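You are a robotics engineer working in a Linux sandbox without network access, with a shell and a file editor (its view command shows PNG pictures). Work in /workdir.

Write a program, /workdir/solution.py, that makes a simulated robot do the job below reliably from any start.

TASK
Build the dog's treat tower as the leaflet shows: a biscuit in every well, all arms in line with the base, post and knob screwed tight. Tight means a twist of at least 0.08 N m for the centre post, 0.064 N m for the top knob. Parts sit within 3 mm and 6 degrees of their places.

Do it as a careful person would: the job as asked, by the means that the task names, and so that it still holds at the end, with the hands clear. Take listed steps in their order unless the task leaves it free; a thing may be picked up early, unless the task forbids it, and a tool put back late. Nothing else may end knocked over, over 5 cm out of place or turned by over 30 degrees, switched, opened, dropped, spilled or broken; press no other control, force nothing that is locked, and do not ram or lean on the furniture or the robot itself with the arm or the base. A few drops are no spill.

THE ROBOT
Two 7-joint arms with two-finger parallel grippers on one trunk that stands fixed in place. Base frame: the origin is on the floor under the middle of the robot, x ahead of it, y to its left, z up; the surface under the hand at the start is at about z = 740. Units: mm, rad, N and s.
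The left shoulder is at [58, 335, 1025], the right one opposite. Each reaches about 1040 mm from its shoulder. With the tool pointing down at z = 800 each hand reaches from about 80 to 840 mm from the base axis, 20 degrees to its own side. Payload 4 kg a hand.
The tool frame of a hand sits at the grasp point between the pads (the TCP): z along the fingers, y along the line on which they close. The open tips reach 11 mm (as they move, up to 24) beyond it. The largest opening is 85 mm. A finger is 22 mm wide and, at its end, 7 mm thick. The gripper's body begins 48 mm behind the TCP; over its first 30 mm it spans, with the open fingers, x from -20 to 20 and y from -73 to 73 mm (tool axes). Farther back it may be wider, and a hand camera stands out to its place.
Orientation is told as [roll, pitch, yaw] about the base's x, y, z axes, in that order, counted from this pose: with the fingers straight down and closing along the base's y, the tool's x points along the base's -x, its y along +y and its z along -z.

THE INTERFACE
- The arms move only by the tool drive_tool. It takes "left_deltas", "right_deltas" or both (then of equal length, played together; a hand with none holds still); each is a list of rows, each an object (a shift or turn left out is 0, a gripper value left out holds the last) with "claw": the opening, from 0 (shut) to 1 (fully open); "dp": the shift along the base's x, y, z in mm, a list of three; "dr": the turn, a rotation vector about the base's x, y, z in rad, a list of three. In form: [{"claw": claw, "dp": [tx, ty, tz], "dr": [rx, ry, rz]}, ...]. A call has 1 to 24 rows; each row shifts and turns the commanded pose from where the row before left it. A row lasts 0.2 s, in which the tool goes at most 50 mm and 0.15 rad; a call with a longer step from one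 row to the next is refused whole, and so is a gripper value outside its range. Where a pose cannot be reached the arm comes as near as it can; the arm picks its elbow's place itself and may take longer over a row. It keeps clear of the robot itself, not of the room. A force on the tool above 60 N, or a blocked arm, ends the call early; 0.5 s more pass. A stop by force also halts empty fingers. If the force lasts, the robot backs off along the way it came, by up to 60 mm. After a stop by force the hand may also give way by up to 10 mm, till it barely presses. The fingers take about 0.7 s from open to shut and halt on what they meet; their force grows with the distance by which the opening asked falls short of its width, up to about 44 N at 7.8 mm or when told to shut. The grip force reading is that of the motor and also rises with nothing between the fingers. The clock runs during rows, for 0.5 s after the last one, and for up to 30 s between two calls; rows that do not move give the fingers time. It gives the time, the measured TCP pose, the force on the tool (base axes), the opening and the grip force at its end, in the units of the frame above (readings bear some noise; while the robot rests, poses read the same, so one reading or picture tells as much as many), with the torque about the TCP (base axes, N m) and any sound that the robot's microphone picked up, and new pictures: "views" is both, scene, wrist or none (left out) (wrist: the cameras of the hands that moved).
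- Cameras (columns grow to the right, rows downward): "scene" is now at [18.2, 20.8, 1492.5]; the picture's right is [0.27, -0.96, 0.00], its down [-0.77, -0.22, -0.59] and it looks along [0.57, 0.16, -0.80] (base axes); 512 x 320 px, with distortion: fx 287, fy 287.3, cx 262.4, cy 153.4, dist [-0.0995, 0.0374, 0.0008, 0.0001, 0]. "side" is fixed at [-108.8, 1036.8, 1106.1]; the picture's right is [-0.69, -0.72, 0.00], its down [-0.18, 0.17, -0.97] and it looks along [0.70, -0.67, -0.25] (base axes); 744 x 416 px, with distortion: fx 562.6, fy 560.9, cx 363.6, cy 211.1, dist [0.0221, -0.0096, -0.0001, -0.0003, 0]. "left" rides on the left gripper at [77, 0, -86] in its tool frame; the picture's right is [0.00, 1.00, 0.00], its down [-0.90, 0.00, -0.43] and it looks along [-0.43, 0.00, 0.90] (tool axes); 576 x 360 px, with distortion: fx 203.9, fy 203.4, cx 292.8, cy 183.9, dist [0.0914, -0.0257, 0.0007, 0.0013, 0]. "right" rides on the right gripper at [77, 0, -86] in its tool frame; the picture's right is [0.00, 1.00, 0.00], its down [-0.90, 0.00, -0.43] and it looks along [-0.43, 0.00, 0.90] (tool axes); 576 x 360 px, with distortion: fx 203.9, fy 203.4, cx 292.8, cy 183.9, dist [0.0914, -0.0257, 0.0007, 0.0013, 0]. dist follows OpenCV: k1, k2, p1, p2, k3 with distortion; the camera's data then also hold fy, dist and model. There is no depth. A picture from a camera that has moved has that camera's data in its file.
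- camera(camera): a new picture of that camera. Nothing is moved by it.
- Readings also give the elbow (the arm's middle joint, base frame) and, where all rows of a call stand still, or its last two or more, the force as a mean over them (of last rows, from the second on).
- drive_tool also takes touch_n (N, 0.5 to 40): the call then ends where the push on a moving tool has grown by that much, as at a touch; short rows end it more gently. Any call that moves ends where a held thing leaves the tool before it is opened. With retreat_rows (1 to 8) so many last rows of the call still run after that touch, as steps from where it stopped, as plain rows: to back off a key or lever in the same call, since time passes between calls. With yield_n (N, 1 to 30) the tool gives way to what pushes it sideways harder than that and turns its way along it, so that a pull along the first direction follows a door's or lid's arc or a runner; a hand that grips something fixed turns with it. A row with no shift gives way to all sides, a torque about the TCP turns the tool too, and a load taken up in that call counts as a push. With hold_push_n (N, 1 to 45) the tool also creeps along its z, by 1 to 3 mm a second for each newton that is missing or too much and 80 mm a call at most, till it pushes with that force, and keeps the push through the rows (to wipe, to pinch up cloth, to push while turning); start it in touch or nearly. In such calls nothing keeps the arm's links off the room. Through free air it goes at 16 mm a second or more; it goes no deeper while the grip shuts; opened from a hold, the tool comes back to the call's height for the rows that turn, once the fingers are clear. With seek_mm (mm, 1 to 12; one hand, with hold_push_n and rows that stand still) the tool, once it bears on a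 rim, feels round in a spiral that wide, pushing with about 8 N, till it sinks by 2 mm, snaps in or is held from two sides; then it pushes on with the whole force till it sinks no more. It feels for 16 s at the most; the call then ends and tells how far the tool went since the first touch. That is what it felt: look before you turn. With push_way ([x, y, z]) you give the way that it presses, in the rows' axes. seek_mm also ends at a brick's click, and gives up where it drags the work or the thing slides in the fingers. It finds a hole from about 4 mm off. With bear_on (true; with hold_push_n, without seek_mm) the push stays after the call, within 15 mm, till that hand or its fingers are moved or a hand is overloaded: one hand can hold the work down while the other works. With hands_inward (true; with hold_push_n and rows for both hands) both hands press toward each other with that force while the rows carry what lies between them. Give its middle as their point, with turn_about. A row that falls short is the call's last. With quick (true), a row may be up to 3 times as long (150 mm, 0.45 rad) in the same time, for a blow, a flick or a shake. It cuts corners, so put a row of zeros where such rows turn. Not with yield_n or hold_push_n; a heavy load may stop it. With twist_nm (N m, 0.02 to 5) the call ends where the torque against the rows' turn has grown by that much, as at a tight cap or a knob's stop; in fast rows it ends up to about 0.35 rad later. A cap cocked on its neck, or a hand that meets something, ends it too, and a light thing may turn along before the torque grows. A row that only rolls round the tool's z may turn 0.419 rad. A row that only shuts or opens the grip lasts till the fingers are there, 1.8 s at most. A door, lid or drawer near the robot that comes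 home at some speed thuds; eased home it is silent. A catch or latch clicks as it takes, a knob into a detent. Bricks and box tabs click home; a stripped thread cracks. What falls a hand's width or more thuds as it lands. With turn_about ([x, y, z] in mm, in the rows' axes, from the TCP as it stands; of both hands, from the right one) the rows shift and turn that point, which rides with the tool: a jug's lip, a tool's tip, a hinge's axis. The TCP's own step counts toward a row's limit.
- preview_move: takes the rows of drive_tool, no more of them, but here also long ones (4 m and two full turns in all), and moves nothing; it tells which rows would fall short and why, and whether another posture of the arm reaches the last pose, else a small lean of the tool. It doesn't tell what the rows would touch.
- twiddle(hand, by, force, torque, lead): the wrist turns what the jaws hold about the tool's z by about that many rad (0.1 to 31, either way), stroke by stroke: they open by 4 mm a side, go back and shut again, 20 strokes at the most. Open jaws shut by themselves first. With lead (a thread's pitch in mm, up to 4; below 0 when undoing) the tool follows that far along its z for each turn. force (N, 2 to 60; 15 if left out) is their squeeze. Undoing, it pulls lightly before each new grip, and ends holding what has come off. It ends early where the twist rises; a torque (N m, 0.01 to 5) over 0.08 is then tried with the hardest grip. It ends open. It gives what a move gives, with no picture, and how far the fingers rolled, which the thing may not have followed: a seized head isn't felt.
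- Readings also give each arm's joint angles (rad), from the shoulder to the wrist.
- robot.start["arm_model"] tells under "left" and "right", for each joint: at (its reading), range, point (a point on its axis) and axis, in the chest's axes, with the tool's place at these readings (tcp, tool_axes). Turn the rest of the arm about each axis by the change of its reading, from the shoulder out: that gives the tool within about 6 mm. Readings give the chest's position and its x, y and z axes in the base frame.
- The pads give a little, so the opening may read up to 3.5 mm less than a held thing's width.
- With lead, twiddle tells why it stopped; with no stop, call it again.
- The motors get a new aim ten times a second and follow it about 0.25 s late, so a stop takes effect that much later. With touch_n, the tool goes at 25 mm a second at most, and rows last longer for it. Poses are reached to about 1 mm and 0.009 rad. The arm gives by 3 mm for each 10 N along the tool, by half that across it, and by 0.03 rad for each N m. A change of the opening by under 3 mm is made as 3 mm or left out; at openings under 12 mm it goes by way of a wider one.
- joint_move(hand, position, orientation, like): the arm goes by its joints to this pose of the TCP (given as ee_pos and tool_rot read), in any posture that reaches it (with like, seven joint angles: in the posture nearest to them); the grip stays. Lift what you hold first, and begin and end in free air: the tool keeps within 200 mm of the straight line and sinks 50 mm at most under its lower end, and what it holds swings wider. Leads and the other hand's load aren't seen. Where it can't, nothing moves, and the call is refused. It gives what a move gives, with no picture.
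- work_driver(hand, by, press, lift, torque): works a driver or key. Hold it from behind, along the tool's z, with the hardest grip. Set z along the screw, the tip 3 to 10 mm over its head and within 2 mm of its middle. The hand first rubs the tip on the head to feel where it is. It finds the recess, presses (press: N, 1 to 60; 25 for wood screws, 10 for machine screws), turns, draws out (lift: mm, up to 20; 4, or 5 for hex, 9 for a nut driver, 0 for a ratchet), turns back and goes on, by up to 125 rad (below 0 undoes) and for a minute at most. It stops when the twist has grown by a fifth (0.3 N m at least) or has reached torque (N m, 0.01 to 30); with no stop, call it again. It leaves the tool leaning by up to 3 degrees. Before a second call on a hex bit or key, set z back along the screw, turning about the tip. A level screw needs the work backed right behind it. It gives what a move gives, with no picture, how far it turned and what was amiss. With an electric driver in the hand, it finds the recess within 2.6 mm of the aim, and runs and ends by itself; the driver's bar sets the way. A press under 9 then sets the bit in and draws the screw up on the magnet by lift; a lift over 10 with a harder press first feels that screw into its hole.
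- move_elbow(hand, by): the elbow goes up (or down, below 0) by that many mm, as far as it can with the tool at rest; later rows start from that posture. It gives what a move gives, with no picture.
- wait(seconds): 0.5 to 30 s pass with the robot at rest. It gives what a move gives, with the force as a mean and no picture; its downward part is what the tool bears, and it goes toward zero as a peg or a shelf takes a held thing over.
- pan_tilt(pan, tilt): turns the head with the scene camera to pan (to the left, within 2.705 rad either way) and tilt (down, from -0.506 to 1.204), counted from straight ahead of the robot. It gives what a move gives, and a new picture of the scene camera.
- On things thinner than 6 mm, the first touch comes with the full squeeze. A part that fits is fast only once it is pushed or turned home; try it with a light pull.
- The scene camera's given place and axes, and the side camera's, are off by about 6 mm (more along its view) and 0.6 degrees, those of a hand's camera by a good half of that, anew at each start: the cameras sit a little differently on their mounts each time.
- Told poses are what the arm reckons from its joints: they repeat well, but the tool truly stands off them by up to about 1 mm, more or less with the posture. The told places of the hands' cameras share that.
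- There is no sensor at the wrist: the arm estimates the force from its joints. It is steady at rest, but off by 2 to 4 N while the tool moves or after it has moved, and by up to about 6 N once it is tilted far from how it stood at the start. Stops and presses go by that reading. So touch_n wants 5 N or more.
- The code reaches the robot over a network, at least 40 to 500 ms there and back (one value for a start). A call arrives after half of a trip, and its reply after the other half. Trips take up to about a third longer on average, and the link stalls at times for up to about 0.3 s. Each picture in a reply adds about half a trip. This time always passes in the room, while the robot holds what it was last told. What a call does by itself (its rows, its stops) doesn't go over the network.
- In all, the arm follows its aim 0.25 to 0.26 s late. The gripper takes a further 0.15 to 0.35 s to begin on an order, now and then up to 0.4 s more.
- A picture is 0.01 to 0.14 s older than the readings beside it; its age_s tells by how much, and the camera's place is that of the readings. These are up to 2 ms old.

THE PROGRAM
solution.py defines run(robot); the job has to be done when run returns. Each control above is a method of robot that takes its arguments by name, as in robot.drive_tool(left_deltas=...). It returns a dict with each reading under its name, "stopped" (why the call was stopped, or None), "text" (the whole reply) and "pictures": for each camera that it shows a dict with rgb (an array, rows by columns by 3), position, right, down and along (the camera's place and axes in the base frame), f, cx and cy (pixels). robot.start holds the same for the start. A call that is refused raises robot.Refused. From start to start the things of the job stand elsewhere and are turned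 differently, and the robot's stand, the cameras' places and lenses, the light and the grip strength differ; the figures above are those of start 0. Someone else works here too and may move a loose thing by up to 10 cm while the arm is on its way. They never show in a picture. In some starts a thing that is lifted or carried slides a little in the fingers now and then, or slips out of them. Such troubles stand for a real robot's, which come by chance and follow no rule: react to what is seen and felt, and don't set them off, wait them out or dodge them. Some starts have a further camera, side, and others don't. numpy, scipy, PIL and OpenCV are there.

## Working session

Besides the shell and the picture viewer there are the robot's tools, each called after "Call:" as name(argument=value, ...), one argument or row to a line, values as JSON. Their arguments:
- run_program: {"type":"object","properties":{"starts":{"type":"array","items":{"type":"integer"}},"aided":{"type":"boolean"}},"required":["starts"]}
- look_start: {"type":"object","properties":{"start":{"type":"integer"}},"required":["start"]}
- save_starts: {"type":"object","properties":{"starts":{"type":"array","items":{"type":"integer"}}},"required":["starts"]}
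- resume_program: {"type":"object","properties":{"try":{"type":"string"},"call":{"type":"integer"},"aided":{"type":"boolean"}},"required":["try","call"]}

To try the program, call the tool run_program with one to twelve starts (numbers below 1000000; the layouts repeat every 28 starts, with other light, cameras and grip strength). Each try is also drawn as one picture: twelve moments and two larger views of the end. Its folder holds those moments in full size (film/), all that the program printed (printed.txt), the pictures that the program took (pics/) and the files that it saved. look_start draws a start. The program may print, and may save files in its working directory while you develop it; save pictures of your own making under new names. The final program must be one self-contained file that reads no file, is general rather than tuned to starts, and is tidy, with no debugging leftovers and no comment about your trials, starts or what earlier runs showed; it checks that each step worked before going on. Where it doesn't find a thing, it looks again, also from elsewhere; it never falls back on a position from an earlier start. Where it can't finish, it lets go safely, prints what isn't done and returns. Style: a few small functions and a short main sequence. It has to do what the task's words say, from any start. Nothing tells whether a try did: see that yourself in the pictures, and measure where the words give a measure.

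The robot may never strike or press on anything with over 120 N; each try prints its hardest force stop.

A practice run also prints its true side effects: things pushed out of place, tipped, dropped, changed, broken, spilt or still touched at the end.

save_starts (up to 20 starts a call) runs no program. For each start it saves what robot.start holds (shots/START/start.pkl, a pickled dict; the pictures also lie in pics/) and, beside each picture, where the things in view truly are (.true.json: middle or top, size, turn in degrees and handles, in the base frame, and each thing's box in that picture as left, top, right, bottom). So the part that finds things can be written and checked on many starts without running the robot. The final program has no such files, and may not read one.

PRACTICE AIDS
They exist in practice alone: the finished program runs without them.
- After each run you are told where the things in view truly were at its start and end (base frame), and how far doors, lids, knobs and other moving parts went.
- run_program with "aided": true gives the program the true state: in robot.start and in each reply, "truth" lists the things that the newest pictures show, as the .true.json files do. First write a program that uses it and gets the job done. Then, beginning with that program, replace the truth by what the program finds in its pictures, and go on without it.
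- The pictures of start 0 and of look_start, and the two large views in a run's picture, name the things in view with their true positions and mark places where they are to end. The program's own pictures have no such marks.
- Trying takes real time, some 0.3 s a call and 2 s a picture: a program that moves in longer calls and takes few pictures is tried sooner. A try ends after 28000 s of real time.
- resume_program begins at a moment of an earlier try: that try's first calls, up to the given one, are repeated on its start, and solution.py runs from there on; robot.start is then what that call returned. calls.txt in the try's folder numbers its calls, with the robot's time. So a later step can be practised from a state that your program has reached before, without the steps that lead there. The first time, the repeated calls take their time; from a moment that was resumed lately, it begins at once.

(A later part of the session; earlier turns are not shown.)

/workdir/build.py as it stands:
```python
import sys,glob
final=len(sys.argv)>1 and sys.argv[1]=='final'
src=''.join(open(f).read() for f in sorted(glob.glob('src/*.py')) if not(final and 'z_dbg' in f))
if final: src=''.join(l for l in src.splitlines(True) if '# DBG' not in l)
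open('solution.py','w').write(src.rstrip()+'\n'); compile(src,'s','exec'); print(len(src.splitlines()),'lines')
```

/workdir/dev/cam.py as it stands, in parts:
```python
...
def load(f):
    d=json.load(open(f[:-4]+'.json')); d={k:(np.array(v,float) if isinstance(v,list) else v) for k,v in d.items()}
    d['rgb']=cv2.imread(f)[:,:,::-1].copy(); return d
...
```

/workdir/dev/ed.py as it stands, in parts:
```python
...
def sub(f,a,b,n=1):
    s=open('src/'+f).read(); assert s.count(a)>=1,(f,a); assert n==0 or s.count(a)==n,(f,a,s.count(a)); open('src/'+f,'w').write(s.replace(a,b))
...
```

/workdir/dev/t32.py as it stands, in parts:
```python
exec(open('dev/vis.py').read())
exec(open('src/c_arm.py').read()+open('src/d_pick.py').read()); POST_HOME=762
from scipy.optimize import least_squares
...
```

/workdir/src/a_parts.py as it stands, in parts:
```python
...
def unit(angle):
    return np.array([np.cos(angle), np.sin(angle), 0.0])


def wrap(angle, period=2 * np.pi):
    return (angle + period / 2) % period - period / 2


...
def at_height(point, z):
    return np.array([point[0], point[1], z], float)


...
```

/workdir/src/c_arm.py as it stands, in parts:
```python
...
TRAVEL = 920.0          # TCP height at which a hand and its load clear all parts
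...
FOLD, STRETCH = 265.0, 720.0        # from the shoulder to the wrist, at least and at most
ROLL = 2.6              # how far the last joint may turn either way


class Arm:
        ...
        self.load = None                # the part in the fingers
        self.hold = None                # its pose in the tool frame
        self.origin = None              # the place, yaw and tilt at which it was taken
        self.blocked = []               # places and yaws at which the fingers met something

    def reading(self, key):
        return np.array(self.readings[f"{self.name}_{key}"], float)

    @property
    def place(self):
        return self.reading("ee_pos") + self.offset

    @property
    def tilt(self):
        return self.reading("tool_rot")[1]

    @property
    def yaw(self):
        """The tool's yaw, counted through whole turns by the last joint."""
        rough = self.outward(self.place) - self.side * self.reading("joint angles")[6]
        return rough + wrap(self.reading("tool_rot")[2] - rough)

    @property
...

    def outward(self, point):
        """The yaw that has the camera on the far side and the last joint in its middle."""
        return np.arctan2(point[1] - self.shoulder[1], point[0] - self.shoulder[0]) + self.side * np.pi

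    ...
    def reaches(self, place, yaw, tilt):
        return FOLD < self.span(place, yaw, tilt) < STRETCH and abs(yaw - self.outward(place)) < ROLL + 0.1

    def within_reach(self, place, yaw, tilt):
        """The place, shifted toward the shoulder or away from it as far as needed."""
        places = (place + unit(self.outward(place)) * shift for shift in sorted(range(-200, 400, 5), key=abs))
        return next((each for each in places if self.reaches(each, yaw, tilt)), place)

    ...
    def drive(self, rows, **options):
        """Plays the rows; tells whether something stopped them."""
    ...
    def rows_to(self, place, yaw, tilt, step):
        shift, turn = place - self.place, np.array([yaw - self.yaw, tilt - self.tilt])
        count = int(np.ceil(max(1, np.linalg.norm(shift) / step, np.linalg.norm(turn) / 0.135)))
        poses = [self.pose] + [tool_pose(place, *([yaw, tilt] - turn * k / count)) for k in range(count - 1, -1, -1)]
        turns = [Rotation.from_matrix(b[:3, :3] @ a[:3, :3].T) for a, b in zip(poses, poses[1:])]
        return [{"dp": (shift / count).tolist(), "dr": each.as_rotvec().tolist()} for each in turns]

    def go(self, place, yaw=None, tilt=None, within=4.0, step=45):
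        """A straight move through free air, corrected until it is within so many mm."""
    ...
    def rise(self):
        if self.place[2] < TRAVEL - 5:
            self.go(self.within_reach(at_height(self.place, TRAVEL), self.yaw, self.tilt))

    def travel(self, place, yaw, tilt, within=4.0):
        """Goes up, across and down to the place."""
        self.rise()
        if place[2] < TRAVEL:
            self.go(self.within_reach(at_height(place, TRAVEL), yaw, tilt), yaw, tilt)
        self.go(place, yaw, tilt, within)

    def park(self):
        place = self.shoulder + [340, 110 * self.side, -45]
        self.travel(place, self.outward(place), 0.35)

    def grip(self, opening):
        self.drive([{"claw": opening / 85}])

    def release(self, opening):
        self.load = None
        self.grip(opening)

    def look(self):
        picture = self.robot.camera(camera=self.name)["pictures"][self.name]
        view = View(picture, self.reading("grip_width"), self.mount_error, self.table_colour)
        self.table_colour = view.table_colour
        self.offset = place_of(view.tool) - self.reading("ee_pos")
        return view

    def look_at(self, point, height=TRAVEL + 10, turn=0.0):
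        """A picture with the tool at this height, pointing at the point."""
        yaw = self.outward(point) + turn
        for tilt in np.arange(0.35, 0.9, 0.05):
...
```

Call:
resume_program(
  try="025_start101",
  call=273,
)

```text
start 101: the program ran to its end; ended at 411 s after 13 calls; force stops 0; side effects: none; picture: runs/027_start101/film.png
truly, at the start (base frame, mm): puzzle base middle [616.0, 21.0, 755.0], turned -89.0 degrees; blue tier middle [616.0, 484.0, 750.0], turned -161.0 degrees; round biscuit middle [413.0, -196.0, 750.0], turned -82.0 degrees; round biscuit middle [420.0, -251.0, 750.0], turned -65.0 degrees; round biscuit middle [428.0, -307.0, 750.0], turned -48.0 degrees; yellow tier middle [464.0, 278.0, 750.0], turned -89.0 degrees; round biscuit middle [452.0, -190.0, 750.0], turned -42.0 degrees; round biscuit middle [460.0, -246.0, 750.0], turned -25.0 degrees; round biscuit middle [467.0, -301.0, 750.0], turned -8.0 degrees; red tier middle [688.0, 245.0, 750.0], turned -28.0 degrees; round biscuit middle [492.0, -185.0, 750.0], turned -2.0 degrees; round biscuit middle [499.0, -241.0, 750.0], turned 15.0 degrees; round biscuit middle [507.0, -296.0, 750.0], turned 32.0 degrees; green cover middle [685.0, -192.0, 746.0], turned -179.0 degrees; spacer ring middle [483.0, -396.0, 745.0], turned -131.0 degrees; centre post middle [644.0, -360.0, 795.0], turned -77.0 degrees
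truly, at the end (base frame, mm): puzzle base middle [617.0, 7.0, 755.0], turned -97.0 degrees; blue tier middle [589.0, -5.0, 780.0], turned 142.0 degrees; round biscuit middle [413.0, -196.0, 750.0], turned -82.0 degrees; round biscuit middle [420.0, -251.0, 750.0], turned -65.0 degrees; round biscuit middle [428.0, -307.0, 750.0], turned -48.0 degrees; yellow tier middle [441.0, 331.0, 750.0], turned -83.0 degrees; round biscuit middle [665.0, 0.0, 782.0], turned -46.0 degrees; round biscuit middle [460.0, -246.0, 750.0], turned -25.0 degrees; round biscuit middle [467.0, -301.0, 750.0], turned -8.0 degrees; red tier middle [688.0, 245.0, 750.0], turned -28.0 degrees; round biscuit middle [574.0, 71.0, 782.0], turned 68.0 degrees; round biscuit middle [559.0, -43.0, 782.0], turned 57.0 degrees; round biscuit middle [507.0, -296.0, 750.0], turned 32.0 degrees; green cover middle [685.0, -192.0, 746.0], turned -179.0 degrees; spacer ring middle [483.0, -396.0, 745.0], turned -131.0 degrees; centre post middle [599.0, 9.0, 813.0], turned -53.0 degrees
  1.332  1.595 -1.78 ] [ 408.   346.  1260.9] 377.9
in place [530.  61. 960.] 3.43 0.35 [-0.005  0.942 -1.426  1.541  1.279  1.538 -1.768] [ 396.9  342.  1277. ] 388.0
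clock: 388.0
left_ee_pos: [529.6, 61.3, 960.2]
left_tool_rot: [-0.002, 0.349, -2.854]
left_wrist_force: [1.5, -0.7, 1.5]
left_wrist_torque: [0.35, 0.24, 0.05]
left_grip_width: 85.1
left_grip_force: 0.0
left_joint angles: [-0.005, 0.942, -1.426, 1.541, 1.279, 1.538, -1.768]
left_elbow: [396.9, 342.0, 1277.0]
right_ee_pos: [397.9, -443.7, 979.7]
right_tool_rot: [-0.005, 0.354, 2.831]
right_wrist_force: [-1.4, -1.8, 0.1]
right_wrist_torque: [0.16, -0.16, 0.22]
right_grip_width: 85.1
right_grip_force: 0.1
right_joint angles: [-1.124, -0.012, -0.761, 2.171, -0.051, 0.625, 0.087]
right_elbow: [50.1, -324.9, 1444.9]
chest position: [-0.0, -0.1, 1024.8]
chest axes: [[1.0, 0.0, 0.0], [0.0, 1.0, 0.0], [0.0, 0.0, 1.0]]
head pan, tilt: [-0.035, 0.942]
park [397. 446. 980.] 3.45 0.35 [-1.318  1.044 -2.096  2.159  1.183  1.562 -1.309] [ 136.1  682.9 1241. ] 390.8
at park [397. 445. 980.] 3.45 0.35 [-0.614 -0.019 -0.262  2.173 -0.037  0.641  0.075] [  49.1  329.  1445.1] 397.0
clock: 397.0
left_ee_pos: [396.8, 445.4, 980.4]
left_tool_rot: [0.0, 0.346, -2.838]
left_wrist_force: [1.6, -1.4, 0.5]
left_wrist_torque: [0.3, 0.43, 0.1]
left_grip_width: 85.1
left_grip_force: 0.1
left_joint angles: [-0.614, -0.019, -0.262, 2.173, -0.037, 0.641, 0.075]
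left_elbow: [49.1, 329.0, 1445.1]
right_ee_pos: [397.9, -443.7, 979.7]
right_tool_rot: [-0.005, 0.354, 2.831]
right_wrist_force: [-1.5, -1.5, -0.7]
right_wrist_torque: [0.16, -0.06, 0.18]
right_grip_width: 85.1
right_grip_force: 0.0
right_joint angles: [-1.122, -0.012, -0.761, 2.171, -0.051, 0.625, 0.087]
right_elbow: [50.1, -324.9, 1444.9]
chest position: [-0.0, -0.1, 1024.8]
chest axes: [[1.0, 0.0, 0.0], [0.0, 1.0, 0.0], [0.0, 0.0, 1.0]]
head pan, tilt: [-0.035, 0.942]
(599, 9, 790) [542. -12. 960.] 3.5 0.35 [ 0.597  0.649 -0.33   1.319  0.586  1.131 -1.443] [ 273.1  193.1 1361. ] 400.7
(620, 290, 740) [ 514.  297. 1029.] 3.06 0.35 [-0.421  0.18  -0.578  1.813  0.162  0.833 -0.14 ] [ 123.   364.9 1438.9] 404.4
(446, 278, 740) [362. 290. 971.] 3.0 0.35 [-0.494 -0.152 -0.511  2.311 -0.206  0.625  0.265] [  -1.9  303.9 1439.9] 405.9
(599, 9, 790) [546.  42. 961.] 2.6 0.34 [ 0.105  0.546 -0.667  1.602  0.52   0.799 -0.415] [ 275.1  314.  1387.1] 408.9
(599, 9, 790) [541. -13. 960.] 3.5 0.35 [ 0.635  0.644 -0.269  1.316  0.55   1.124 -1.422] [ 266.   185.1 1362.1] 411.0
```

```bash
cd /workdir && python3 - <<'E'
exec(open('dev/ed.py').read())
sub('c_arm.py','''    def travel(self, place, yaw, tilt, within=4.0):
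        """Goes up, across and down to the place."""
        self.rise()
''','''    def unwind(self):
        """Brings the arm, well above the parts, back to its usual posture if a joint has wound toward its end."""
        if np.abs(self.reading("joint angles")[[0, 2, 4]]).max() > WOUND:
            dbg('WOUND', self.place.round(), self.reading("joint angles"))  # DBG
            high = self.within_reach(at_height(self.place, TRAVEL + 80), self.yaw, self.tilt)
            self.drive(self.rows_to(high, self.yaw, self.tilt, 45))
            usual = [0, 0.6, 0, 1.5, 0, 1.0, float(self.side * (self.outward(self.place) - self.yaw))]
            self.readings.update(self.robot.joint_move(hand=self.name, position=self.reading("ee_pos").tolist(),
                                                       orientation=self.reading("tool_rot").tolist(), like=usual))
            dbg('UNWOUND', self.place.round(), self.reading("joint angles"))  # DBG

    def travel(self, place, yaw, tilt, within=4.0):
        """Goes up, across and down to the place."""
        self.rise()
        self.unwind()
''')
sub('c_arm.py','''ROLL = 2.6              # how far the last joint may turn either way
''','''ROLL = 2.6              # how far the last joint may turn either way
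WOUND = 2.2             # the same for the other joints that turn about their links
''')
E
cat > dev/exp_wind.py <<'E'
def dbg(*a): print(*a,file=open('log.txt','a'))
def maybe_drop(a,r,o): return r
def run(robot):
    rd=dict(robot.start); arms=[Arm(robot,n,rd) for n in ('left','right')]
    rng=np.random.default_rng(int(abs(sum(rd['left_ee_pos']))*10+abs(sum(rd['right_ee_pos']))*1000))
    Arm.look=lambda s:None
    arms[1].park(); fails=0
    for rep in range(8):
      for arm in arms:
        for k in range(12):
            p=np.array([rng.uniform(390,620) if rng.random()<.7 else rng.uniform(500,850),arm.side*rng.uniform(100,520),740.])
            try:
                if k%3==2:
                    p=np.array([rng.uniform(490,640),rng.uniform(-50,150),790]); arm.look_at(p,960,rng.choice([0,0.9*arm.side]))
                elif k%3==0: arm.look_at(p,rng.choice([930,970,1030]),rng.choice([0,0,0,1.2,-1.2]))
                else:
                    p=last; yaw=arm.outward(p)+rng.uniform(-1.6,1.6); tilt=rng.choice([0,.35,.35,.6]); q=at_height(p+unit(yaw)*41,880)
                    if arm.reaches(q,yaw,tilt) and arm.reaches(at_height(q,TRAVEL),yaw,tilt): arm.travel(q,yaw,tilt)
                last=p
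            except (Failed,robot.Refused) as e: dbg('FAIL',e,arm.place.round(),arm.reading('joint angles'),rd['text'][-300:] if 0 else ''); fails+=1
            dbg('J',arm.name,k,arm.place.round(),round(arm.yaw-arm.outward(arm.place),2),round(arm.tilt,2),arm.reading('joint angles').tolist(),arm.reading('elbow'))
        try: arm.park()
        except (Failed,robot.Refused) as e: dbg('FAIL park',e); fails+=1
    print('fails',fails)
E
cat src/a_parts.py src/b_vision.py src/c_arm.py dev/exp_wind.py > solution.py
```

```text
(no output)
```

Call:
run_program(
  starts=[0,1,2,3],
  aided=true,
)

```text
start 0: the program ran to its end; ended at 749 s after 324 calls; force stops 0; side effects: none; picture: runs/028_start0/film.png
truly, at the start (base frame, mm): puzzle base middle [486.0, 168.0, 755.0], turned 175.0 degrees; blue tier middle [617.0, 642.0, 750.0], turned 49.0 degrees; round biscuit middle [441.0, -7.0, 750.0], turned -98.0 degrees; round biscuit middle [433.0, -62.0, 750.0], turned -81.0 degrees; round biscuit middle [425.0, -118.0, 750.0], turned -64.0 degrees; yellow tier middle [466.0, 422.0, 750.0], turned -90.0 degrees; round biscuit middle [481.0, -13.0, 750.0], turned -58.0 degrees; round biscuit middle [473.0, -68.0, 750.0], turned -41.0 degrees; round biscuit middle [464.0, -123.0, 750.0], turned -24.0 degrees; red tier middle [716.0, 376.0, 750.0], turned -26.0 degrees; round biscuit middle [520.0, -18.0, 750.0], turned -18.0 degrees; round biscuit middle [512.0, -74.0, 750.0], turned -1.0 degrees; round biscuit middle [504.0, -129.0, 750.0], turned 16.0 degrees; green cover middle [697.0, 33.0, 746.0], turned -88.0 degrees; spacer ring middle [533.0, -236.0, 745.0], turned -46.0 degrees; centre post middle [672.0, -221.0, 795.0],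 turned -112.0 degrees
truly, at the end (base frame, mm): puzzle base middle [486.0, 168.0, 755.0], turned 175.0 degrees; blue tier middle [617.0, 642.0, 750.0], turned 49.0 degrees; round biscuit middle [441.0, -7.0, 750.0], turned -98.0 degrees; round biscuit middle [433.0, -62.0, 750.0], turned -81.0 degrees; round biscuit middle [425.0, -118.0, 750.0], turned -64.0 degrees; yellow tier middle [466.0, 422.0, 750.0], turned -90.0 degrees; round biscuit middle [481.0, -13.0, 750.0], turned -58.0 degrees; round biscuit middle [473.0, -68.0, 750.0], turned -41.0 degrees; round biscuit middle [464.0, -123.0, 750.0], turned -24.0 degrees; red tier middle [716.0, 376.0, 750.0], turned -26.0 degrees; round biscuit middle [520.0, -18.0, 750.0], turned -18.0 degrees; round biscuit middle [512.0, -74.0, 750.0], turned -1.0 degrees; round biscuit middle [504.0, -129.0, 750.0], turned 16.0 degrees; green cover middle [697.0, 33.0, 746.0], turned -88.0 degrees; spacer ring middle [533.0, -236.0, 745.0], turned -46.0 degrees; centre post middle [672.0, -221.0, 795.0], turned -112.0 degrees
fails 0

start 1: the program ran to its end; ended at 858 s after 330 calls; force stops 0; side effects: none; picture: runs/028_start1/film.png
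truly, at the start (base frame, mm): puzzle base middle [716.0, -42.0, 755.0], turned -87.0 degrees; blue tier middle [730.0, 468.0, 750.0], turned -146.0 degrees; round biscuit middle [574.0, -215.0, 750.0], turned -99.0 degrees; round biscuit middle [565.0, -271.0, 750.0], turned -82.0 degrees; round biscuit middle [556.0, -326.0, 750.0], turned -65.0 degrees; yellow tier middle [564.0, 210.0, 750.0], turned 94.0 degrees; round biscuit middle [613.0, -222.0, 750.0], turned -59.0 degrees; round biscuit middle [604.0, -277.0, 750.0], turned -42.0 degrees; round biscuit middle [595.0, -332.0, 750.0], turned -25.0 degrees; red tier middle [761.0, 219.0, 750.0], turned 173.0 degrees; round biscuit middle [653.0, -228.0, 750.0], turned -19.0 degrees; round biscuit middle [644.0, -283.0, 750.0], turned -2.0 degrees; round biscuit middle [635.0, -339.0, 750.0], turned 15.0 degrees; green cover middle [792.0, -261.0, 746.0], turned -95.0 degrees; spacer ring middle [695.0, -464.0, 745.0], turned -146.0 degrees; centre post middle [782.0, -421.0, 795.0], turned -98.0 degrees
truly, at the end (base frame, mm): puzzle base middle [716.0, -42.0, 755.0], turned -87.0 degrees; blue tier middle [730.0, 468.0, 750.0], turned -146.0 degrees; round biscuit middle [574.0, -215.0, 750.0], turned -99.0 degrees; round biscuit middle [565.0, -271.0, 750.0], turned -82.0 degrees; round biscuit middle [556.0, -326.0, 750.0], turned -65.0 degrees; yellow tier middle [564.0, 210.0, 750.0], turned 94.0 degrees; round biscuit middle [613.0, -222.0, 750.0], turned -59.0 degrees; round biscuit middle [604.0, -277.0, 750.0], turned -42.0 degrees; round biscuit middle [595.0, -332.0, 750.0], turned -25.0 degrees; red tier middle [761.0, 219.0, 750.0], turned 173.0 degrees; round biscuit middle [653.0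, -228.0, 750.0], turned -19.0 degrees; round biscuit middle [644.0, -283.0, 750.0], turned -2.0 degrees; round biscuit middle [635.0, -339.0, 750.0], turned 15.0 degrees; green cover middle [792.0, -261.0, 746.0], turned -95.0 degrees; spacer ring middle [695.0, -464.0, 745.0], turned -146.0 degrees; centre post middle [782.0, -421.0, 795.0], turned -98.0 degrees
fails 0

start 2: the program ran to its end; ended at 497 s after 359 calls; force stops 0; side effects: none; picture: runs/028_start2/film.png
truly, at the start (base frame, mm): puzzle base middle [705.0, 16.0, 755.0], turned -84.0 degrees; blue tier middle [656.0, 470.0, 750.0], turned 94.0 degrees; round biscuit middle [552.0, -203.0, 750.0], turned -107.0 degrees; round biscuit middle [535.0, -257.0, 750.0], turned -90.0 degrees; round biscuit middle [519.0, -310.0, 750.0], turned -73.0 degrees; yellow tier middle [568.0, 239.0, 750.0], turned -91.0 degrees; round biscuit middle [590.0, -215.0, 750.0], turned -67.0 degrees; round biscuit middle [574.0, -268.0, 750.0], turned -50.0 degrees; round biscuit middle [557.0, -322.0, 750.0], turned -33.0 degrees; red tier middle [792.0, 258.0, 750.0], turned -24.0 degrees; round biscuit middle [628.0, -227.0, 750.0], turned -27.0 degrees; round biscuit middle [612.0, -280.0, 750.0], turned -10.0 degrees; round biscuit middle [596.0, -334.0, 750.0], turned 7.0 degrees; green cover middle [795.0, -194.0, 746.0], turned -89.0 degrees; spacer ring middle [827.0, -373.0, 745.0], turned -46.0 degrees; centre post middle [744.0, -366.0, 795.0], turned -85.0 degrees
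truly, at the end (base frame, mm): puzzle base middle [705.0, 16.0, 755.0], turned -84.0 degrees; blue tier middle [656.0, 470.0, 750.0], turned 94.0 degrees; round biscuit middle [552.0, -203.0, 750.0], turned -107.0 degrees; round biscuit middle [535.0, -257.0, 750.0], turned -90.0 degrees; round biscuit middle [519.0, -310.0, 750.0], turned -73.0 degrees; yellow tier middle [568.0, 239.0, 750.0], turned -91.0 degrees; round biscuit middle [590.0, -215.0, 750.0], turned -67.0 degrees; round biscuit middle [574.0, -268.0, 750.0], turned -50.0 degrees; round biscuit middle [557.0, -322.0, 750.0], turned -33.0 degrees; red tier middle [792.0, 258.0, 750.0], turned -24.0 degrees; round biscuit middle [628.0, -227.0, 750.0], turned -27.0 degrees; round biscuit middle [612.0, -280.0, 750.0], turned -10.0 degrees; round biscuit middle [596.0, -334.0, 750.0], turned 7.0 degrees; green cover middle [795.0, -194.0, 746.0], turned -89.0 degrees; spacer ring middle [827.0, -373.0, 745.0], turned -46.0 degrees; centre post middle [744.0, -366.0, 795.0], turned -85.0 degrees
fails 75

start 3: the program ran to its end; ended at 751 s after 332 calls; force stops 0; side effects: none; picture: runs/028_start3/film.png
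truly, at the start (base frame, mm): puzzle base middle [672.0, -25.0, 755.0], turned -92.0 degrees; blue tier middle [599.0, 450.0, 750.0], turned 61.0 degrees; round biscuit middle [525.0, -225.0, 750.0], turned -87.0 degrees; round biscuit middle [528.0, -281.0, 750.0], turned -70.0 degrees; round biscuit middle [531.0, -336.0, 750.0], turned -53.0 degrees; yellow tier middle [567.0, 211.0, 750.0], turned -86.0 degrees; round biscuit middle [565.0, -222.0, 750.0], turned -47.0 degrees; round biscuit middle [568.0, -278.0, 750.0], turned -30.0 degrees; round biscuit middle [571.0, -334.0, 750.0], turned -13.0 degrees; red tier middle [780.0, 217.0, 750.0], turned -23.0 degrees; round biscuit middle [605.0, -220.0, 750.0], turned -7.0 degrees; round biscuit middle [608.0, -276.0, 750.0], turned 10.0 degrees; round biscuit middle [611.0, -332.0, 750.0], turned 27.0 degrees; green cover middle [799.0, -227.0, 746.0], turned -179.0 degrees; spacer ring middle [569.0, -544.0, 745.0], turned -117.0 degrees; centre post middle [799.0, -385.0, 795.0], turned -55.0 degrees
truly, at the end (base frame, mm): puzzle base middle [672.0, -25.0, 755.0], turned -92.0 degrees; blue tier middle [599.0, 450.0, 750.0], turned 61.0 degrees; round biscuit middle [525.0, -225.0, 750.0], turned -87.0 degrees; round biscuit middle [528.0, -281.0, 750.0], turned -70.0 degrees; round biscuit middle [531.0, -336.0, 750.0], turned -53.0 degrees; yellow tier middle [567.0, 211.0, 750.0], turned -86.0 degrees; round biscuit middle [565.0, -222.0, 750.0], turned -47.0 degrees; round biscuit middle [568.0, -278.0, 750.0], turned -30.0 degrees; round biscuit middle [571.0, -334.0, 750.0], turned -13.0 degrees; red tier middle [780.0, 217.0, 750.0], turned -23.0 degrees; round biscuit middle [605.0,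 -220.0, 750.0], turned -7.0 degrees; round biscuit middle [608.0, -276.0, 750.0], turned 10.0 degrees; round biscuit middle [611.0, -332.0, 750.0], turned 27.0 degrees; green cover middle [799.0, -227.0, 746.0], turned -179.0 degrees; spacer ring middle [569.0, -544.0, 745.0], turned -117.0 degrees; centre post middle [799.0, -385.0, 795.0], turned -55.0 degrees
fails 1
```

```bash
cd /workdir && for s in 0 1 3; do echo == $s; grep -B2 -A1 "WOUND\|FAIL" runs/028_start$s/log.txt | cut -c1-170 | head -24; grep -c UNWOUND runs/028_start$s/log.txt; done; echo == 2;  grep -n -m1 -B6 -A10 FAIL runs/028_start2/log.txt | cut -c1-330
```

```text
== 0
J right 0 [ 540. -344. 1030.] -0.0 0.34 [2.126, -0.436, 1.824, 1.773, 0.606, 0.974, -0.501] [ 162.  -469.1 1408.8]
J right 1 [ 605. -342.  881.] -0.05 0.35 [2.501, -0.695, 2.243, 1.831, 0.984, 0.681, -0.841] [ 282.  -476.1 1351. ]
WOUND [ 606. -342.  918.] [ 2.452 -0.656  2.155  1.78   0.902  0.777 -0.763]
UNWOUND [ 606. -342. 1001.] [-0.133  0.375 -0.166  1.616  0.12   0.805 -0.14 ]
J right 2 [478. -29. 961.] -1.0 0.35 [0.752, 0.466, -0.087, 1.602, 0.44, 0.983, -1.428] [ 200.9 -205.2 1401. ]
--
J right 11 [590.  74. 960.] 0.0 0.35 [0.323, 0.768, -0.668, 1.216, 0.597, 0.972, -0.368] [ 336.9 -244.7 1330. ]
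J left 0 [366. 358. 970.] -0.0 0.35 [1.791, 0.332, 2.286, 2.342, -0.576, 0.771, 0.78] [  44.8  188.1 1421. ]
WOUND [366. 358. 970.] [ 1.791  0.332  2.286  2.342 -0.576  0.771  0.78 ]
UNWOUND [ 366.  358. 1001.] [-0.173 -0.178 -0.054  2.236 -0.033  0.74   0.072]
J left 1 [421. 333. 880.] 0.81 0.34 [0.117, 0.291, -0.155, 2.243, 0.703, 0.553, -1.662] [ 180.1  321.  1427.9]
--
J left 10 [614. 442. 880.] 0.85 0.6 [0.766, 0.951, 1.21, 1.765, -0.684, 0.609, -0.483] [ 315.9   96.9 1264. ]
J left 11 [566.  76. 960.] -0.01 0.34 [0.922, 0.517, 0.698, 1.632, -0.515, 0.806, 0.44] [ 192.9  166.  1389.1]
WOUND [ 399. -446.  980.] [ 1.766  0.082  2.243  2.203 -0.19   0.654  0.29 ]
UNWOUND [ 400. -446. 1000.] [-0.443 -0.045 -0.101  2.128 -0.019  0.714  0.044]
J right 0 [ 464. -303.  930.] -0.0 0.35 [-0.176, 0.187, -0.271, 2.157, 0.119, 0.456, -0.103] [ 133.9 -349.  1438.9]
3
== 1
J left 0 [ 455.  274. 1030.] -1.45 0.35 [2.08, -0.67, 1.623, 1.698, 0.354, 1.276, 1.127] [ 195.9  548.1 1358.1]
J left 1 [420. 142. 881.] 1.15 0.35 [3.061, -0.721, 1.963, 2.035, 1.124, 1.204, -2.332] [ 334.  338. 1345.]
WOUND [419. 142. 919.] [ 2.997 -0.649  1.883  1.997  1.042  1.246 -2.248]
UNWOUND [ 419.  142. 1000.] [ 0.536  0.239 -0.255  1.815  0.466  1.094 -1.656]
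J left 2 [545. -48. 960.] 0.98 0.35 [0.654, 0.71, -0.319, 1.204, 0.579, 1.185, -1.403] [ 280.1  168.7 1345.1]
--
J left 9 [333. 311. 971.] 0.01 0.35 [2.499, 0.293, 2.752, 2.398, -0.365, 0.714, 0.572] [ -29.  242. 1427.]
J left 10 [333. 311. 971.] 0.01 0.35 [2.499, 0.293, 2.752, 2.398, -0.365, 0.714, 0.572] [ -29.  242. 1427.]
WOUND [333. 311. 971.] [ 2.499  0.293  2.752  2.398 -0.365  0.714  0.572]
UNWOUND [ 333.  310. 1000.] [-0.023 -0.274 -0.07   2.304 -0.033  0.763  0.052]
J left 11 [468.  -4. 960.] -0.01 0.36 [0.375, 0.41, -0.426, 1.747, 0.293, 0.675, -0.241] [ 216.   275.1 1412.1]
--
J left 4 [400. 310. 881.] -1.19 0.35 [1.946, -0.658, 1.857, 2.22, 0.497, 0.651, 0.885] [ 164.9  560.  1361. ]
J left 5 [475.  91. 961.] 1.01 0.35 [3.056, -0.707, 1.862, 1.752, 1.063, 1.353, -1.953] [ 329.2  339.1 1348.9]
WOUND [475.  91. 961.] [ 3.056 -0.707  1.862  1.752  1.063  1.353 -1.953]
UNWOUND [476.  92. 999.] [ 0.517  0.372 -0.298  1.639  0.51   1.093 -1.499]
J left 6 [556. 112. 971.] 1.34 0.35 [0.501, 0.6, -0.182, 1.342, 0.473, 1.244, -1.737] [ 270.1  221.1 1373.1]
--
J right 5 [564.  76. 960.] 0.01 0.35 [1.157, 0.759, 0.937, 1.34, -0.794, 1.028, 0.541] [ 185.   -63.8 1326.1]
J right 6 [ 346. -160.  970.] -0.0 0.35 [2.398, 0.236, 2.149, 2.29, -0.461, 0.688, 0.588] [  -6.  -249.  1433.1]
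WOUND [ 346. -160.  970.] [ 2.398  0.236  2.149  2.29  -0.461  0.688  0.588]
UNWOUND [ 346. -160. 1000.] [ 0.312 -0.115 -0.19   2.19  -0.051  0.71   0.072]
J right 7 [389. -89. 881.] -1.41 0.0 [0.496, 0.45, -0.183, 1.881, 0.108, 0.82, -1.503] [ 222.9 -247.8 1404.1]
--
5
== 3
J left 3 [ 406.  275. 1030.] -0.0 0.35 [1.304, -0.255, 0.944, 2.101, 0.346, 0.866, -0.349] [  41.1  429.1 1433. ]
J left 4 [471. 270. 880.] -0.1 0.34 [2.51, -0.422, 2.271, 2.231, 0.819, 0.387, -0.613] [ 205.   416.1 1410.9]
WOUND [471. 270. 919.] [ 2.335 -0.374  2.053  2.173  0.66   0.52  -0.473]
UNWOUND [ 472.  270. 1000.] [-0.328  0.113 -0.473  1.976  0.016  0.724  0.113]
J left 5 [557.  48. 960.] 0.99 0.35 [0.801, 0.586, 0.194, 1.4, 0.246, 1.023, -1.232] [ 227.  166. 1375.]
--
J left 10 [510. 168. 880.] 1.03 0.35 [1.274, 0.77, 1.159, 1.857, -0.581, 0.777, -0.607] [ 156.1   48.  1323. ]
J left 11 [581. -14. 960.] 0.98 0.34 [1.22, 0.887, 1.096, 1.196, -0.545, 1.201, -0.679] [ 181.9   23.3 1286.1]
WOUND [ 398. -444.  979.] [ 1.759  0.096  2.25   2.217 -0.225  0.644  0.323]
UNWOUND [ 398. -443. 1000.] [-0.559 -0.052 -0.22   2.136 -0.019  0.703  0.035]
J right 0 [ 413. -300. 1030.] 0.0 0.36 [-0.356, -0.101, -0.38, 2.068, -0.087, 0.812, 0.119] [  16.1 -320.1 1443. ]
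--
J right 11 [557.  69. 960.] 0.0 0.36 [0.628, 0.609, -0.086, 1.36, 0.077, 0.82, -0.045] [ 256.9 -193.1 1369.9]
J left 0 [355. 560. 970.] -1.42 0.35 [1.567, -0.319, 2.416, 1.901, -0.166, 1.028, 1.724] [  76.1  457.9 1425.9]
WOUND [355. 560. 970.] [ 1.567 -0.319  2.416  1.901 -0.166  1.028  1.724]
UNWOUND [ 355.  560. 1000.] [-0.642  0.23   0.379  1.829 -0.456  1.215  1.967]
J left 1 [385. 472. 880.] 0.36 0.35 [0.297, 0.241, 0.681, 2.382, -0.037, 0.246, -0.377] [ 161.9  305.9 1431.9]
--
J right 3 [ 371. -289.  970.] 0.0 0.35 [1.075, -0.213, 0.806, 2.327, 0.328, 0.635, -0.339] [  25.9 -408.  1437.2]
J right 4 [ 439. -316.  880.] 1.17 0.36 [1.988, -0.817, 1.78, 2.114, 0.705, 0.768, 0.663] [ 195.3 -601.  1317.1]
FAIL the right hand does not get to [470.  85. 960.] [463. -17. 951.] [ 3.06  -0.88   1.637  1.803  1.26   1.342 -1.536] 
J right 5 [463. -17. 951.] -0.5 0.35 [3.06, -0.88, 1.637, 1.803, 1.26, 1.342, -1.536] [ 380.1 -343.8 1298. ]
WOUND [463. -17. 951.] [ 3.06  -0.88   1.637  1.803  1.26   1.342 -1.536]
UNWOUND [464. -16. 999.] [ 0.454  0.367 -0.442  1.669  0.475  0.909 -0.941]
5
== 2
59-J left 8 [499. 170. 960.] 0.01 0.35 [-0.349, 0.394, -0.929, 1.916, 0.585, 0.698, -0.538] [ 204.9  390.9 1414.9]
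60-J left 9 [528. 140. 930.] -0.0 0.34 [-0.206, 0.518, -0.84, 1.845, 0.681, 0.681, -0.585] [ 258.   378.9 1393.1]
61-J left 10 [552. 100. 881.] 0.76 0.6 [0.794, 0.579, 0.113, 1.862, 0.918, 0.571, -1.789] [ 226.2  168.9 1376. ]
62-J left 11 [484.  71. 961.] 0.0 0.35 [-0.047, 0.429, -0.806, 1.826, 0.527, 0.71, -0.457] [ 230.9  344.9 1408.9]
63-J right 0 [ 773. -406.  930.] 0.0 0.34 [2.676, -0.935, 2.353, 1.044, 0.735, 1.051, -0.346] [ 367.1 -467.  1278.1]
64-WOUND [ 773. -406.  930.] [ 2.676 -0.935  2.353  1.044  0.735  1.051 -0.346]
65:FAIL it found no way there; nothing moved [ 772. -406. 1000.] [ 2.704 -0.885  2.339  0.895  0.675  1.215 -0.271] 
66-J right 1 [ 772. -406. 1000.] 0.0 0.34 [2.704, -0.885, 2.339, 0.895, 0.675, 1.215, -0.271] [ 358.9 -451.9 1295.1]
67-WOUND [ 772. -406. 1000.] [ 2.704 -0.885  2.339  0.895  0.675  1.215 -0.271]
68-FAIL it found no way there; nothing moved [ 774. -406.  999.] [ 2.712 -0.885  2.347  0.894  0.684  1.213 -0.283] 
69-J right 2 [ 774. -406.  999.] -0.0 0.35 [2.712, -0.885, 2.347, 0.894, 0.684, 1.213, -0.283] [ 360.2 -450.  1295.2]
70-WOUND [ 774. -406.  999.] [ 2.712 -0.885  2.347  0.894  0.684  1.213 -0.283]
71-FAIL it found no way there; nothing moved [ 774. -406. 1000.] [ 2.707 -0.885  2.34   0.89   0.681  1.216 -0.272] 
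72-J right 3 [ 774. -406. 1000.] 0.0 0.35 [2.707, -0.885, 2.34, 0.89, 0.681, 1.216, -0.272] [ 359.8 -451.2 1294.8]
73-WOUND [ 774. -406. 1000.] [ 2.707 -0.885  2.34   0.89   0.681  1.216 -0.272]
74-FAIL it found no way there; nothing moved [ 773. -406. 1001.] [ 2.707 -0.883  2.34   0.894  0.681  1.215 -0.274] 
75-J right 4 [ 773. -406. 1001.] 0.0 0.35 [2.707, -0.883, 2.34, 0.894, 0.681, 1.215, -0.274] [ 359. -451. 1295.]
```

```bash
cd /workdir && python3 - <<'E'
exec(open('dev/ed.py').read())
s=open('src/c_arm.py').read()
i=s.index('    def unwind(self):'); j=s.index('    def grip(self')
s=s[:i]+'''    def park(self):
        """Takes the hand to its own side. There a wound arm has room to go back to its usual posture."""
        place = self.shoulder + [440, 110 * self.side, -45]
        self.rise()
        self.drive(self.rows_to(place, self.outward(place), 0.2, 45))
        if self.wound:
            dbg('WOUND', self.place.round(), self.reading("joint angles"))  # DBG
            goal = {"position": place.tolist(), "orientation": [0, 0.2, wrap(self.outward(place))]}
            self.readings.update(self.robot.joint_move(hand=self.name, like=USUAL_POSTURE, **goal))
            dbg('UNWOUND', self.place.round(), self.reading("joint angles"))  # DBG

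    def travel(self, place, yaw, tilt, within=4.0):
        """Goes up, across and down to the place."""
        if self.wound:
            self.park()
        self.rise()
        if place[2] < TRAVEL:
            self.go(self.within_reach(at_height(place, TRAVEL), yaw, tilt), yaw, tilt)
        self.go(place, yaw, tilt, within)

'''+s[j:]
open('src/c_arm.py','w').write(s)
sub('c_arm.py','''WOUND = 2.2             # the same for the other joints that turn about their links
''','''USUAL_POSTURE = [0, 0.3, 0, 1.9, 0, 0.8, 0]
''')
sub('c_arm.py','''    def outward(self, point):
''','''    @property
    def wound(self):
        """Whether the shoulder or the wrist has turned over, which leaves a joint near its end."""
        return any(np.abs(self.reading("joint angles")[[0, 2, 4]]) > [1.6, 2.3, 2.3])

    def outward(self, point):
''')
E
cat src/a_parts.py src/b_vision.py src/c_arm.py dev/exp_wind.py > solution.py
```

```text
(no output)
```

Call:
run_program(
  starts=[0,1,2,3],
  aided=true,
)

```text
start 0: the program ran to its end; ended at 736 s after 322 calls; force stops 0; side effects: none; picture: runs/029_start0/film.png
truly, at the start (base frame, mm): puzzle base middle [486.0, 168.0, 755.0], turned 175.0 degrees; blue tier middle [617.0, 642.0, 750.0], turned 49.0 degrees; round biscuit middle [441.0, -7.0, 750.0], turned -98.0 degrees; round biscuit middle [433.0, -62.0, 750.0], turned -81.0 degrees; round biscuit middle [425.0, -118.0, 750.0], turned -64.0 degrees; yellow tier middle [466.0, 422.0, 750.0], turned -90.0 degrees; round biscuit middle [481.0, -13.0, 750.0], turned -58.0 degrees; round biscuit middle [473.0, -68.0, 750.0], turned -41.0 degrees; round biscuit middle [464.0, -123.0, 750.0], turned -24.0 degrees; red tier middle [716.0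, 376.0, 750.0], turned -26.0 degrees; round biscuit middle [520.0, -18.0, 750.0], turned -18.0 degrees; round biscuit middle [512.0, -74.0, 750.0], turned -1.0 degrees; round biscuit middle [504.0, -129.0, 750.0], turned 16.0 degrees; green cover middle [697.0, 33.0, 746.0], turned -88.0 degrees; spacer ring middle [533.0, -236.0, 745.0], turned -46.0 degrees; centre post middle [672.0, -221.0, 795.0], turned -112.0 degrees
truly, at the end (base frame, mm): puzzle base middle [486.0, 168.0, 755.0], turned 175.0 degrees; blue tier middle [617.0, 642.0, 750.0], turned 49.0 degrees; round biscuit middle [441.0, -7.0, 750.0], turned -98.0 degrees; round biscuit middle [433.0, -62.0, 750.0], turned -81.0 degrees; round biscuit middle [425.0, -118.0, 750.0], turned -64.0 degrees; yellow tier middle [466.0, 422.0, 750.0], turned -90.0 degrees; round biscuit middle [481.0, -13.0, 750.0], turned -58.0 degrees; round biscuit middle [473.0, -68.0, 750.0], turned -41.0 degrees; round biscuit middle [464.0, -123.0, 750.0], turned -24.0 degrees; red tier middle [716.0, 376.0, 750.0], turned -26.0 degrees; round biscuit middle [520.0, -18.0, 750.0], turned -18.0 degrees; round biscuit middle [512.0, -74.0, 750.0], turned -1.0 degrees; round biscuit middle [504.0, -129.0, 750.0], turned 16.0 degrees; green cover middle [697.0, 33.0, 746.0], turned -88.0 degrees; spacer ring middle [533.0, -236.0, 745.0], turned -46.0 degrees; centre post middle [672.0, -221.0, 795.0], turned -112.0 degrees
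fails 0

start 1: the program ran to its end; ended at 836 s after 324 calls; force stops 0; side effects: none; picture: runs/029_start1/film.png
truly, at the start (base frame, mm): puzzle base middle [716.0, -42.0, 755.0], turned -87.0 degrees; blue tier middle [730.0, 468.0, 750.0], turned -146.0 degrees; round biscuit middle [574.0, -215.0, 750.0], turned -99.0 degrees; round biscuit middle [565.0, -271.0, 750.0], turned -82.0 degrees; round biscuit middle [556.0, -326.0, 750.0], turned -65.0 degrees; yellow tier middle [564.0, 210.0, 750.0], turned 94.0 degrees; round biscuit middle [613.0, -222.0, 750.0], turned -59.0 degrees; round biscuit middle [604.0, -277.0, 750.0], turned -42.0 degrees; round biscuit middle [595.0, -332.0, 750.0], turned -25.0 degrees; red tier middle [761.0, 219.0, 750.0], turned 173.0 degrees; round biscuit middle [653.0, -228.0, 750.0], turned -19.0 degrees; round biscuit middle [644.0, -283.0, 750.0], turned -2.0 degrees; round biscuit middle [635.0, -339.0, 750.0], turned 15.0 degrees; green cover middle [792.0, -261.0, 746.0], turned -95.0 degrees; spacer ring middle [695.0, -464.0, 745.0], turned -146.0 degrees; centre post middle [782.0, -421.0, 795.0], turned -98.0 degrees
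truly, at the end (base frame, mm): puzzle base middle [716.0, -42.0, 755.0], turned -87.0 degrees; blue tier middle [730.0, 468.0, 750.0], turned -146.0 degrees; round biscuit middle [574.0, -215.0, 750.0], turned -99.0 degrees; round biscuit middle [565.0, -271.0, 750.0], turned -82.0 degrees; round biscuit middle [556.0, -326.0, 750.0], turned -65.0 degrees; yellow tier middle [564.0, 210.0, 750.0], turned 94.0 degrees; round biscuit middle [613.0, -222.0, 750.0], turned -59.0 degrees; round biscuit middle [604.0, -277.0, 750.0], turned -42.0 degrees; round biscuit middle [595.0, -332.0, 750.0], turned -25.0 degrees; red tier middle [761.0, 219.0, 750.0], turned 173.0 degrees; round biscuit middle [653.0, -228.0, 750.0], turned -19.0 degrees; round biscuit middle [644.0, -283.0, 750.0], turned -2.0 degrees; round biscuit middle [635.0, -339.0, 750.0], turned 15.0 degrees; green cover middle [792.0, -261.0, 746.0], turned -95.0 degrees; spacer ring middle [695.0, -464.0, 745.0], turned -146.0 degrees; centre post middle [782.0, -421.0, 795.0], turned -98.0 degrees
fails 0

start 2: the program ran to its end; ended at 674 s after 329 calls; force stops 0; side effects: none; picture: runs/029_start2/film.png
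truly, at the start (base frame, mm): puzzle base middle [705.0, 16.0, 755.0], turned -84.0 degrees; blue tier middle [656.0, 470.0, 750.0], turned 94.0 degrees; round biscuit middle [552.0, -203.0, 750.0], turned -107.0 degrees; round biscuit middle [535.0, -257.0, 750.0], turned -90.0 degrees; round biscuit middle [519.0, -310.0, 750.0], turned -73.0 degrees; yellow tier middle [568.0, 239.0, 750.0], turned -91.0 degrees; round biscuit middle [590.0, -215.0, 750.0], turned -67.0 degrees; round biscuit middle [574.0, -268.0, 750.0], turned -50.0 degrees; round biscuit middle [557.0, -322.0, 750.0], turned -33.0 degrees; red tier middle [792.0, 258.0, 750.0], turned -24.0 degrees; round biscuit middle [628.0, -227.0, 750.0], turned -27.0 degrees; round biscuit middle [612.0, -280.0, 750.0], turned -10.0 degrees; round biscuit middle [596.0, -334.0, 750.0], turned 7.0 degrees; green cover middle [795.0, -194.0, 746.0], turned -89.0 degrees; spacer ring middle [827.0, -373.0, 745.0], turned -46.0 degrees; centre post middle [744.0, -366.0, 795.0], turned -85.0 degrees
truly, at the end (base frame, mm): puzzle base middle [705.0, 16.0, 755.0], turned -84.0 degrees; blue tier middle [656.0, 470.0, 750.0], turned 94.0 degrees; round biscuit middle [552.0, -203.0, 750.0], turned -107.0 degrees; round biscuit middle [535.0, -257.0, 750.0], turned -90.0 degrees; round biscuit middle [519.0, -310.0, 750.0], turned -73.0 degrees; yellow tier middle [568.0, 239.0, 750.0], turned -91.0 degrees; round biscuit middle [590.0, -215.0, 750.0], turned -67.0 degrees; round biscuit middle [574.0, -268.0, 750.0], turned -50.0 degrees; round biscuit middle [557.0, -322.0, 750.0], turned -33.0 degrees; red tier middle [792.0, 258.0, 750.0], turned -24.0 degrees; round biscuit middle [628.0, -227.0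, 750.0], turned -27.0 degrees; round biscuit middle [612.0, -280.0, 750.0], turned -10.0 degrees; round biscuit middle [596.0, -334.0, 750.0], turned 7.0 degrees; green cover middle [795.0, -194.0, 746.0], turned -89.0 degrees; spacer ring middle [827.0, -373.0, 745.0], turned -46.0 degrees; centre post middle [744.0, -366.0, 795.0], turned -85.0 degrees
fails 0

start 3: the program ran to its end; ended at 718 s after 322 calls; force stops 0; side effects: none; picture: runs/029_start3/film.png
truly, at the start (base frame, mm): puzzle base middle [672.0, -25.0, 755.0], turned -92.0 degrees; blue tier middle [599.0, 450.0, 750.0], turned 61.0 degrees; round biscuit middle [525.0, -225.0, 750.0], turned -87.0 degrees; round biscuit middle [528.0, -281.0, 750.0], turned -70.0 degrees; round biscuit middle [531.0, -336.0, 750.0], turned -53.0 degrees; yellow tier middle [567.0, 211.0, 750.0], turned -86.0 degrees; round biscuit middle [565.0, -222.0, 750.0], turned -47.0 degrees; round biscuit middle [568.0, -278.0, 750.0], turned -30.0 degrees; round biscuit middle [571.0, -334.0, 750.0], turned -13.0 degrees; red tier middle [780.0, 217.0, 750.0], turned -23.0 degrees; round biscuit middle [605.0, -220.0, 750.0], turned -7.0 degrees; round biscuit middle [608.0, -276.0, 750.0], turned 10.0 degrees; round biscuit middle [611.0, -332.0, 750.0], turned 27.0 degrees; green cover middle [799.0, -227.0, 746.0], turned -179.0 degrees; spacer ring middle [569.0, -544.0, 745.0], turned -117.0 degrees; centre post middle [799.0, -385.0, 795.0], turned -55.0 degrees
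truly, at the end (base frame, mm): puzzle base middle [672.0, -25.0, 755.0], turned -92.0 degrees; blue tier middle [599.0, 450.0, 750.0], turned 61.0 degrees; round biscuit middle [525.0, -225.0, 750.0], turned -87.0 degrees; round biscuit middle [528.0, -281.0, 750.0], turned -70.0 degrees; round biscuit middle [531.0, -336.0, 750.0], turned -53.0 degrees; yellow tier middle [567.0, 211.0, 750.0], turned -86.0 degrees; round biscuit middle [565.0, -222.0, 750.0], turned -47.0 degrees; round biscuit middle [568.0, -278.0, 750.0], turned -30.0 degrees; round biscuit middle [571.0, -334.0, 750.0], turned -13.0 degrees; red tier middle [780.0, 217.0, 750.0], turned -23.0 degrees; round biscuit middle [605.0, -220.0, 750.0], turned -7.0 degrees; round biscuit middle [608.0, -276.0, 750.0], turned 10.0 degrees; round biscuit middle [611.0, -332.0, 750.0], turned 27.0 degrees; green cover middle [799.0, -227.0, 746.0], turned -179.0 degrees; spacer ring middle [569.0, -544.0, 745.0], turned -117.0 degrees; centre post middle [799.0, -385.0, 795.0], turned -55.0 degrees
fails 0
```

```bash
cd /workdir && python3 build.py final && for s in 0 1 2 3; do echo == $s; grep -A1 "^WOUND\|FAIL" runs/029_start$s/log.txt | grep -v "^--" | cut -c1-140; done
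```

```text
1067 lines
== 0
WOUND [499. 444. 980.] [ 2.079 -0.438  2.077  1.796  0.506  0.983 -0.421]
UNWOUND [499. 445. 979.] [-0.157  0.272  0.131  1.785 -0.051  0.885  0.059]
WOUND [ 498. -444.  981.] [ 2.196 -0.354  2.295  1.803  0.354  0.922 -0.276]
UNWOUND [ 498. -445.  980.] [-0.15   0.269  0.143  1.791 -0.059  0.881  0.075]
== 1
WOUND [498. 445. 980.] [ 2.053 -0.44   2.046  1.808  0.522  0.974 -0.435]
UNWOUND [498. 445. 980.] [-0.143  0.271  0.154  1.789 -0.065  0.885  0.079]
WOUND [498. 446. 980.] [ 2.059 -0.433  2.068  1.805  0.496  0.97  -0.408]
UNWOUND [498. 445. 980.] [-0.131  0.269  0.166  1.792 -0.066  0.881  0.082]
== 2
WOUND [ 498. -445.  980.] [ 2.016 -0.483  1.965  1.808  0.581  1.005 -0.497]
UNWOUND [ 498. -446.  980.] [-0.122  0.269  0.176  1.794 -0.07   0.878  0.086]
== 3
WOUND [ 498. -445.  980.] [ 2.189 -0.361  2.286  1.803  0.361  0.923 -0.279]
UNWOUND [ 498. -445.  980.] [-0.145  0.269  0.15   1.791 -0.065  0.883  0.077]
```

```bash
cd /workdir && python3 - <<'E'
import json,glob,os
fs=sorted(glob.glob('runs/025_start108/pics/*.json'),key=lambda f:int(os.path.basename(f).split('_')[0]))
for f in fs[-32:]:
    d=json.load(open(f)); print(os.path.basename(f),d['position'],d['along'])
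E
cat dev/crop.py
```

```text
462_right.json [521.1, 36.0, 1005.2] [0.0986, -0.4148, -0.9046]
465_right.json [526.4, 16.6, 959.2] [0.1006, -0.4134, -0.905]
472_right.json [526.4, -68.8, 1107.6] [-0.0798, -0.0421, -0.996]
475_right.json [556.4, -295.7, 1136.7] [-0.0948, -0.0058, -0.9954]
477_right.json [677.2, -177.3, 1078.5] [-0.0875, -0.0217, -0.996]
482_right.json [715.2, -167.5, 910.9] [-0.0366, -0.0894, -0.9954]
489_right.json [448.9, 28.7, 1025.5] [-0.0882, 0.0261, -0.9958]
491_right.json [525.2, 6.2, 1037.8] [-0.0866, 0.0295, -0.9958]
500_right.json [589.6, -109.9, 1107.0] [-0.0861, -0.0425, -0.9954]
503_right.json [555.4, -295.8, 1137.0] [-0.0907, -0.0031, -0.9959]
505_right.json [718.2, -302.5, 1136.1] [-0.0919, -0.0074, -0.9957]
508_right.json [852.4, -343.5, 1038.6] [-0.0912, 0.0039, -0.9958]
512_right.json [885.4, -345.2, 921.3] [0.1629, 0.0051, -0.9866]
523_right.json [600.9, -125.4, 1123.4] [-0.0783, -0.0301, -0.9965]
525_right.json [470.6, -132.9, 1118.7] [-0.0875, 0.0416, -0.9953]
528_right.json [755.8, -283.3, 1036.7] [-0.0929, 0.0027, -0.9957]
532_right.json [860.4, -294.8, 920.1] [0.1615, 0.0049, -0.9869]
542_right.json [467.4, -39.6, 1035.7] [0.1274, 0.093, -0.9874]
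544_right.json [536.9, 10.5, 1047.1] [0.1333, 0.093, -0.9867]
554_right.json [600.8, -126.3, 1119.8] [-0.0883, -0.0307, -0.9956]
557_right.json [557.5, -296.2, 1137.4] [-0.0943, -0.005, -0.9956]
559_right.json [502.2, -500.3, 1036.9] [-0.093, 0.0343, -0.9951]
563_right.json [597.7, -537.5, 892.5] [-0.4027, 0.1529, -0.9025]
571_right.json [554.8, 24.7, 1005.4] [-0.3513, -0.246, -0.9033]
574_right.json [598.9, 41.3, 994.1] [-0.3477, -0.255, -0.9023]
586_right.json [609.3, -136.6, 1128.6] [-0.0905, -0.0279, -0.9955]
590_left.json [497.8, 74.9, 1029.9] [0.1796, -0.3868, -0.9045]
639_left.json [556.4, -67.3, 963.7] [-0.146, 0.408, -0.9013]
643_left.json [603.0, -16.9, 965.5] [-0.4072, 0.1263, -0.9045]
645_left.json [601.5, -23.0, 965.4] [-0.3981, 0.1584, -0.9036]
647_left.json [599.3, -27.4, 965.2] [-0.3889, 0.1869, -0.9021]
649_left.json [596.3, -33.2, 964.9] [-0.3715, 0.2206, -0.9019]
import sys,cv2,numpy as np
# crop.py out x0 y0 x1 y1 zoom cols files
out=sys.argv[1]; x0,y0,x1,y1,z,cols=map(int,sys.argv[2:8]); ims=[]
for f in sys.argv[8:]:
    im=cv2.resize(cv2.imread(f)[y0:y1,x0:x1],None,fx=z,fy=z,interpolation=cv2.INTER_CUBIC)
    im=cv2.convertScaleAbs(im,alpha=1.4); cv2.putText(im,f.split('/')[-1][:-4],(4,16),0,.5,(255,255,255),1); ims.append(im)
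while len(ims)%cols: ims.append(ims[0]*0)
cv2.imwrite(out,np.vstack([np.hstack(ims[i:i+cols]) for i in range(0,len(ims),cols)]))
```

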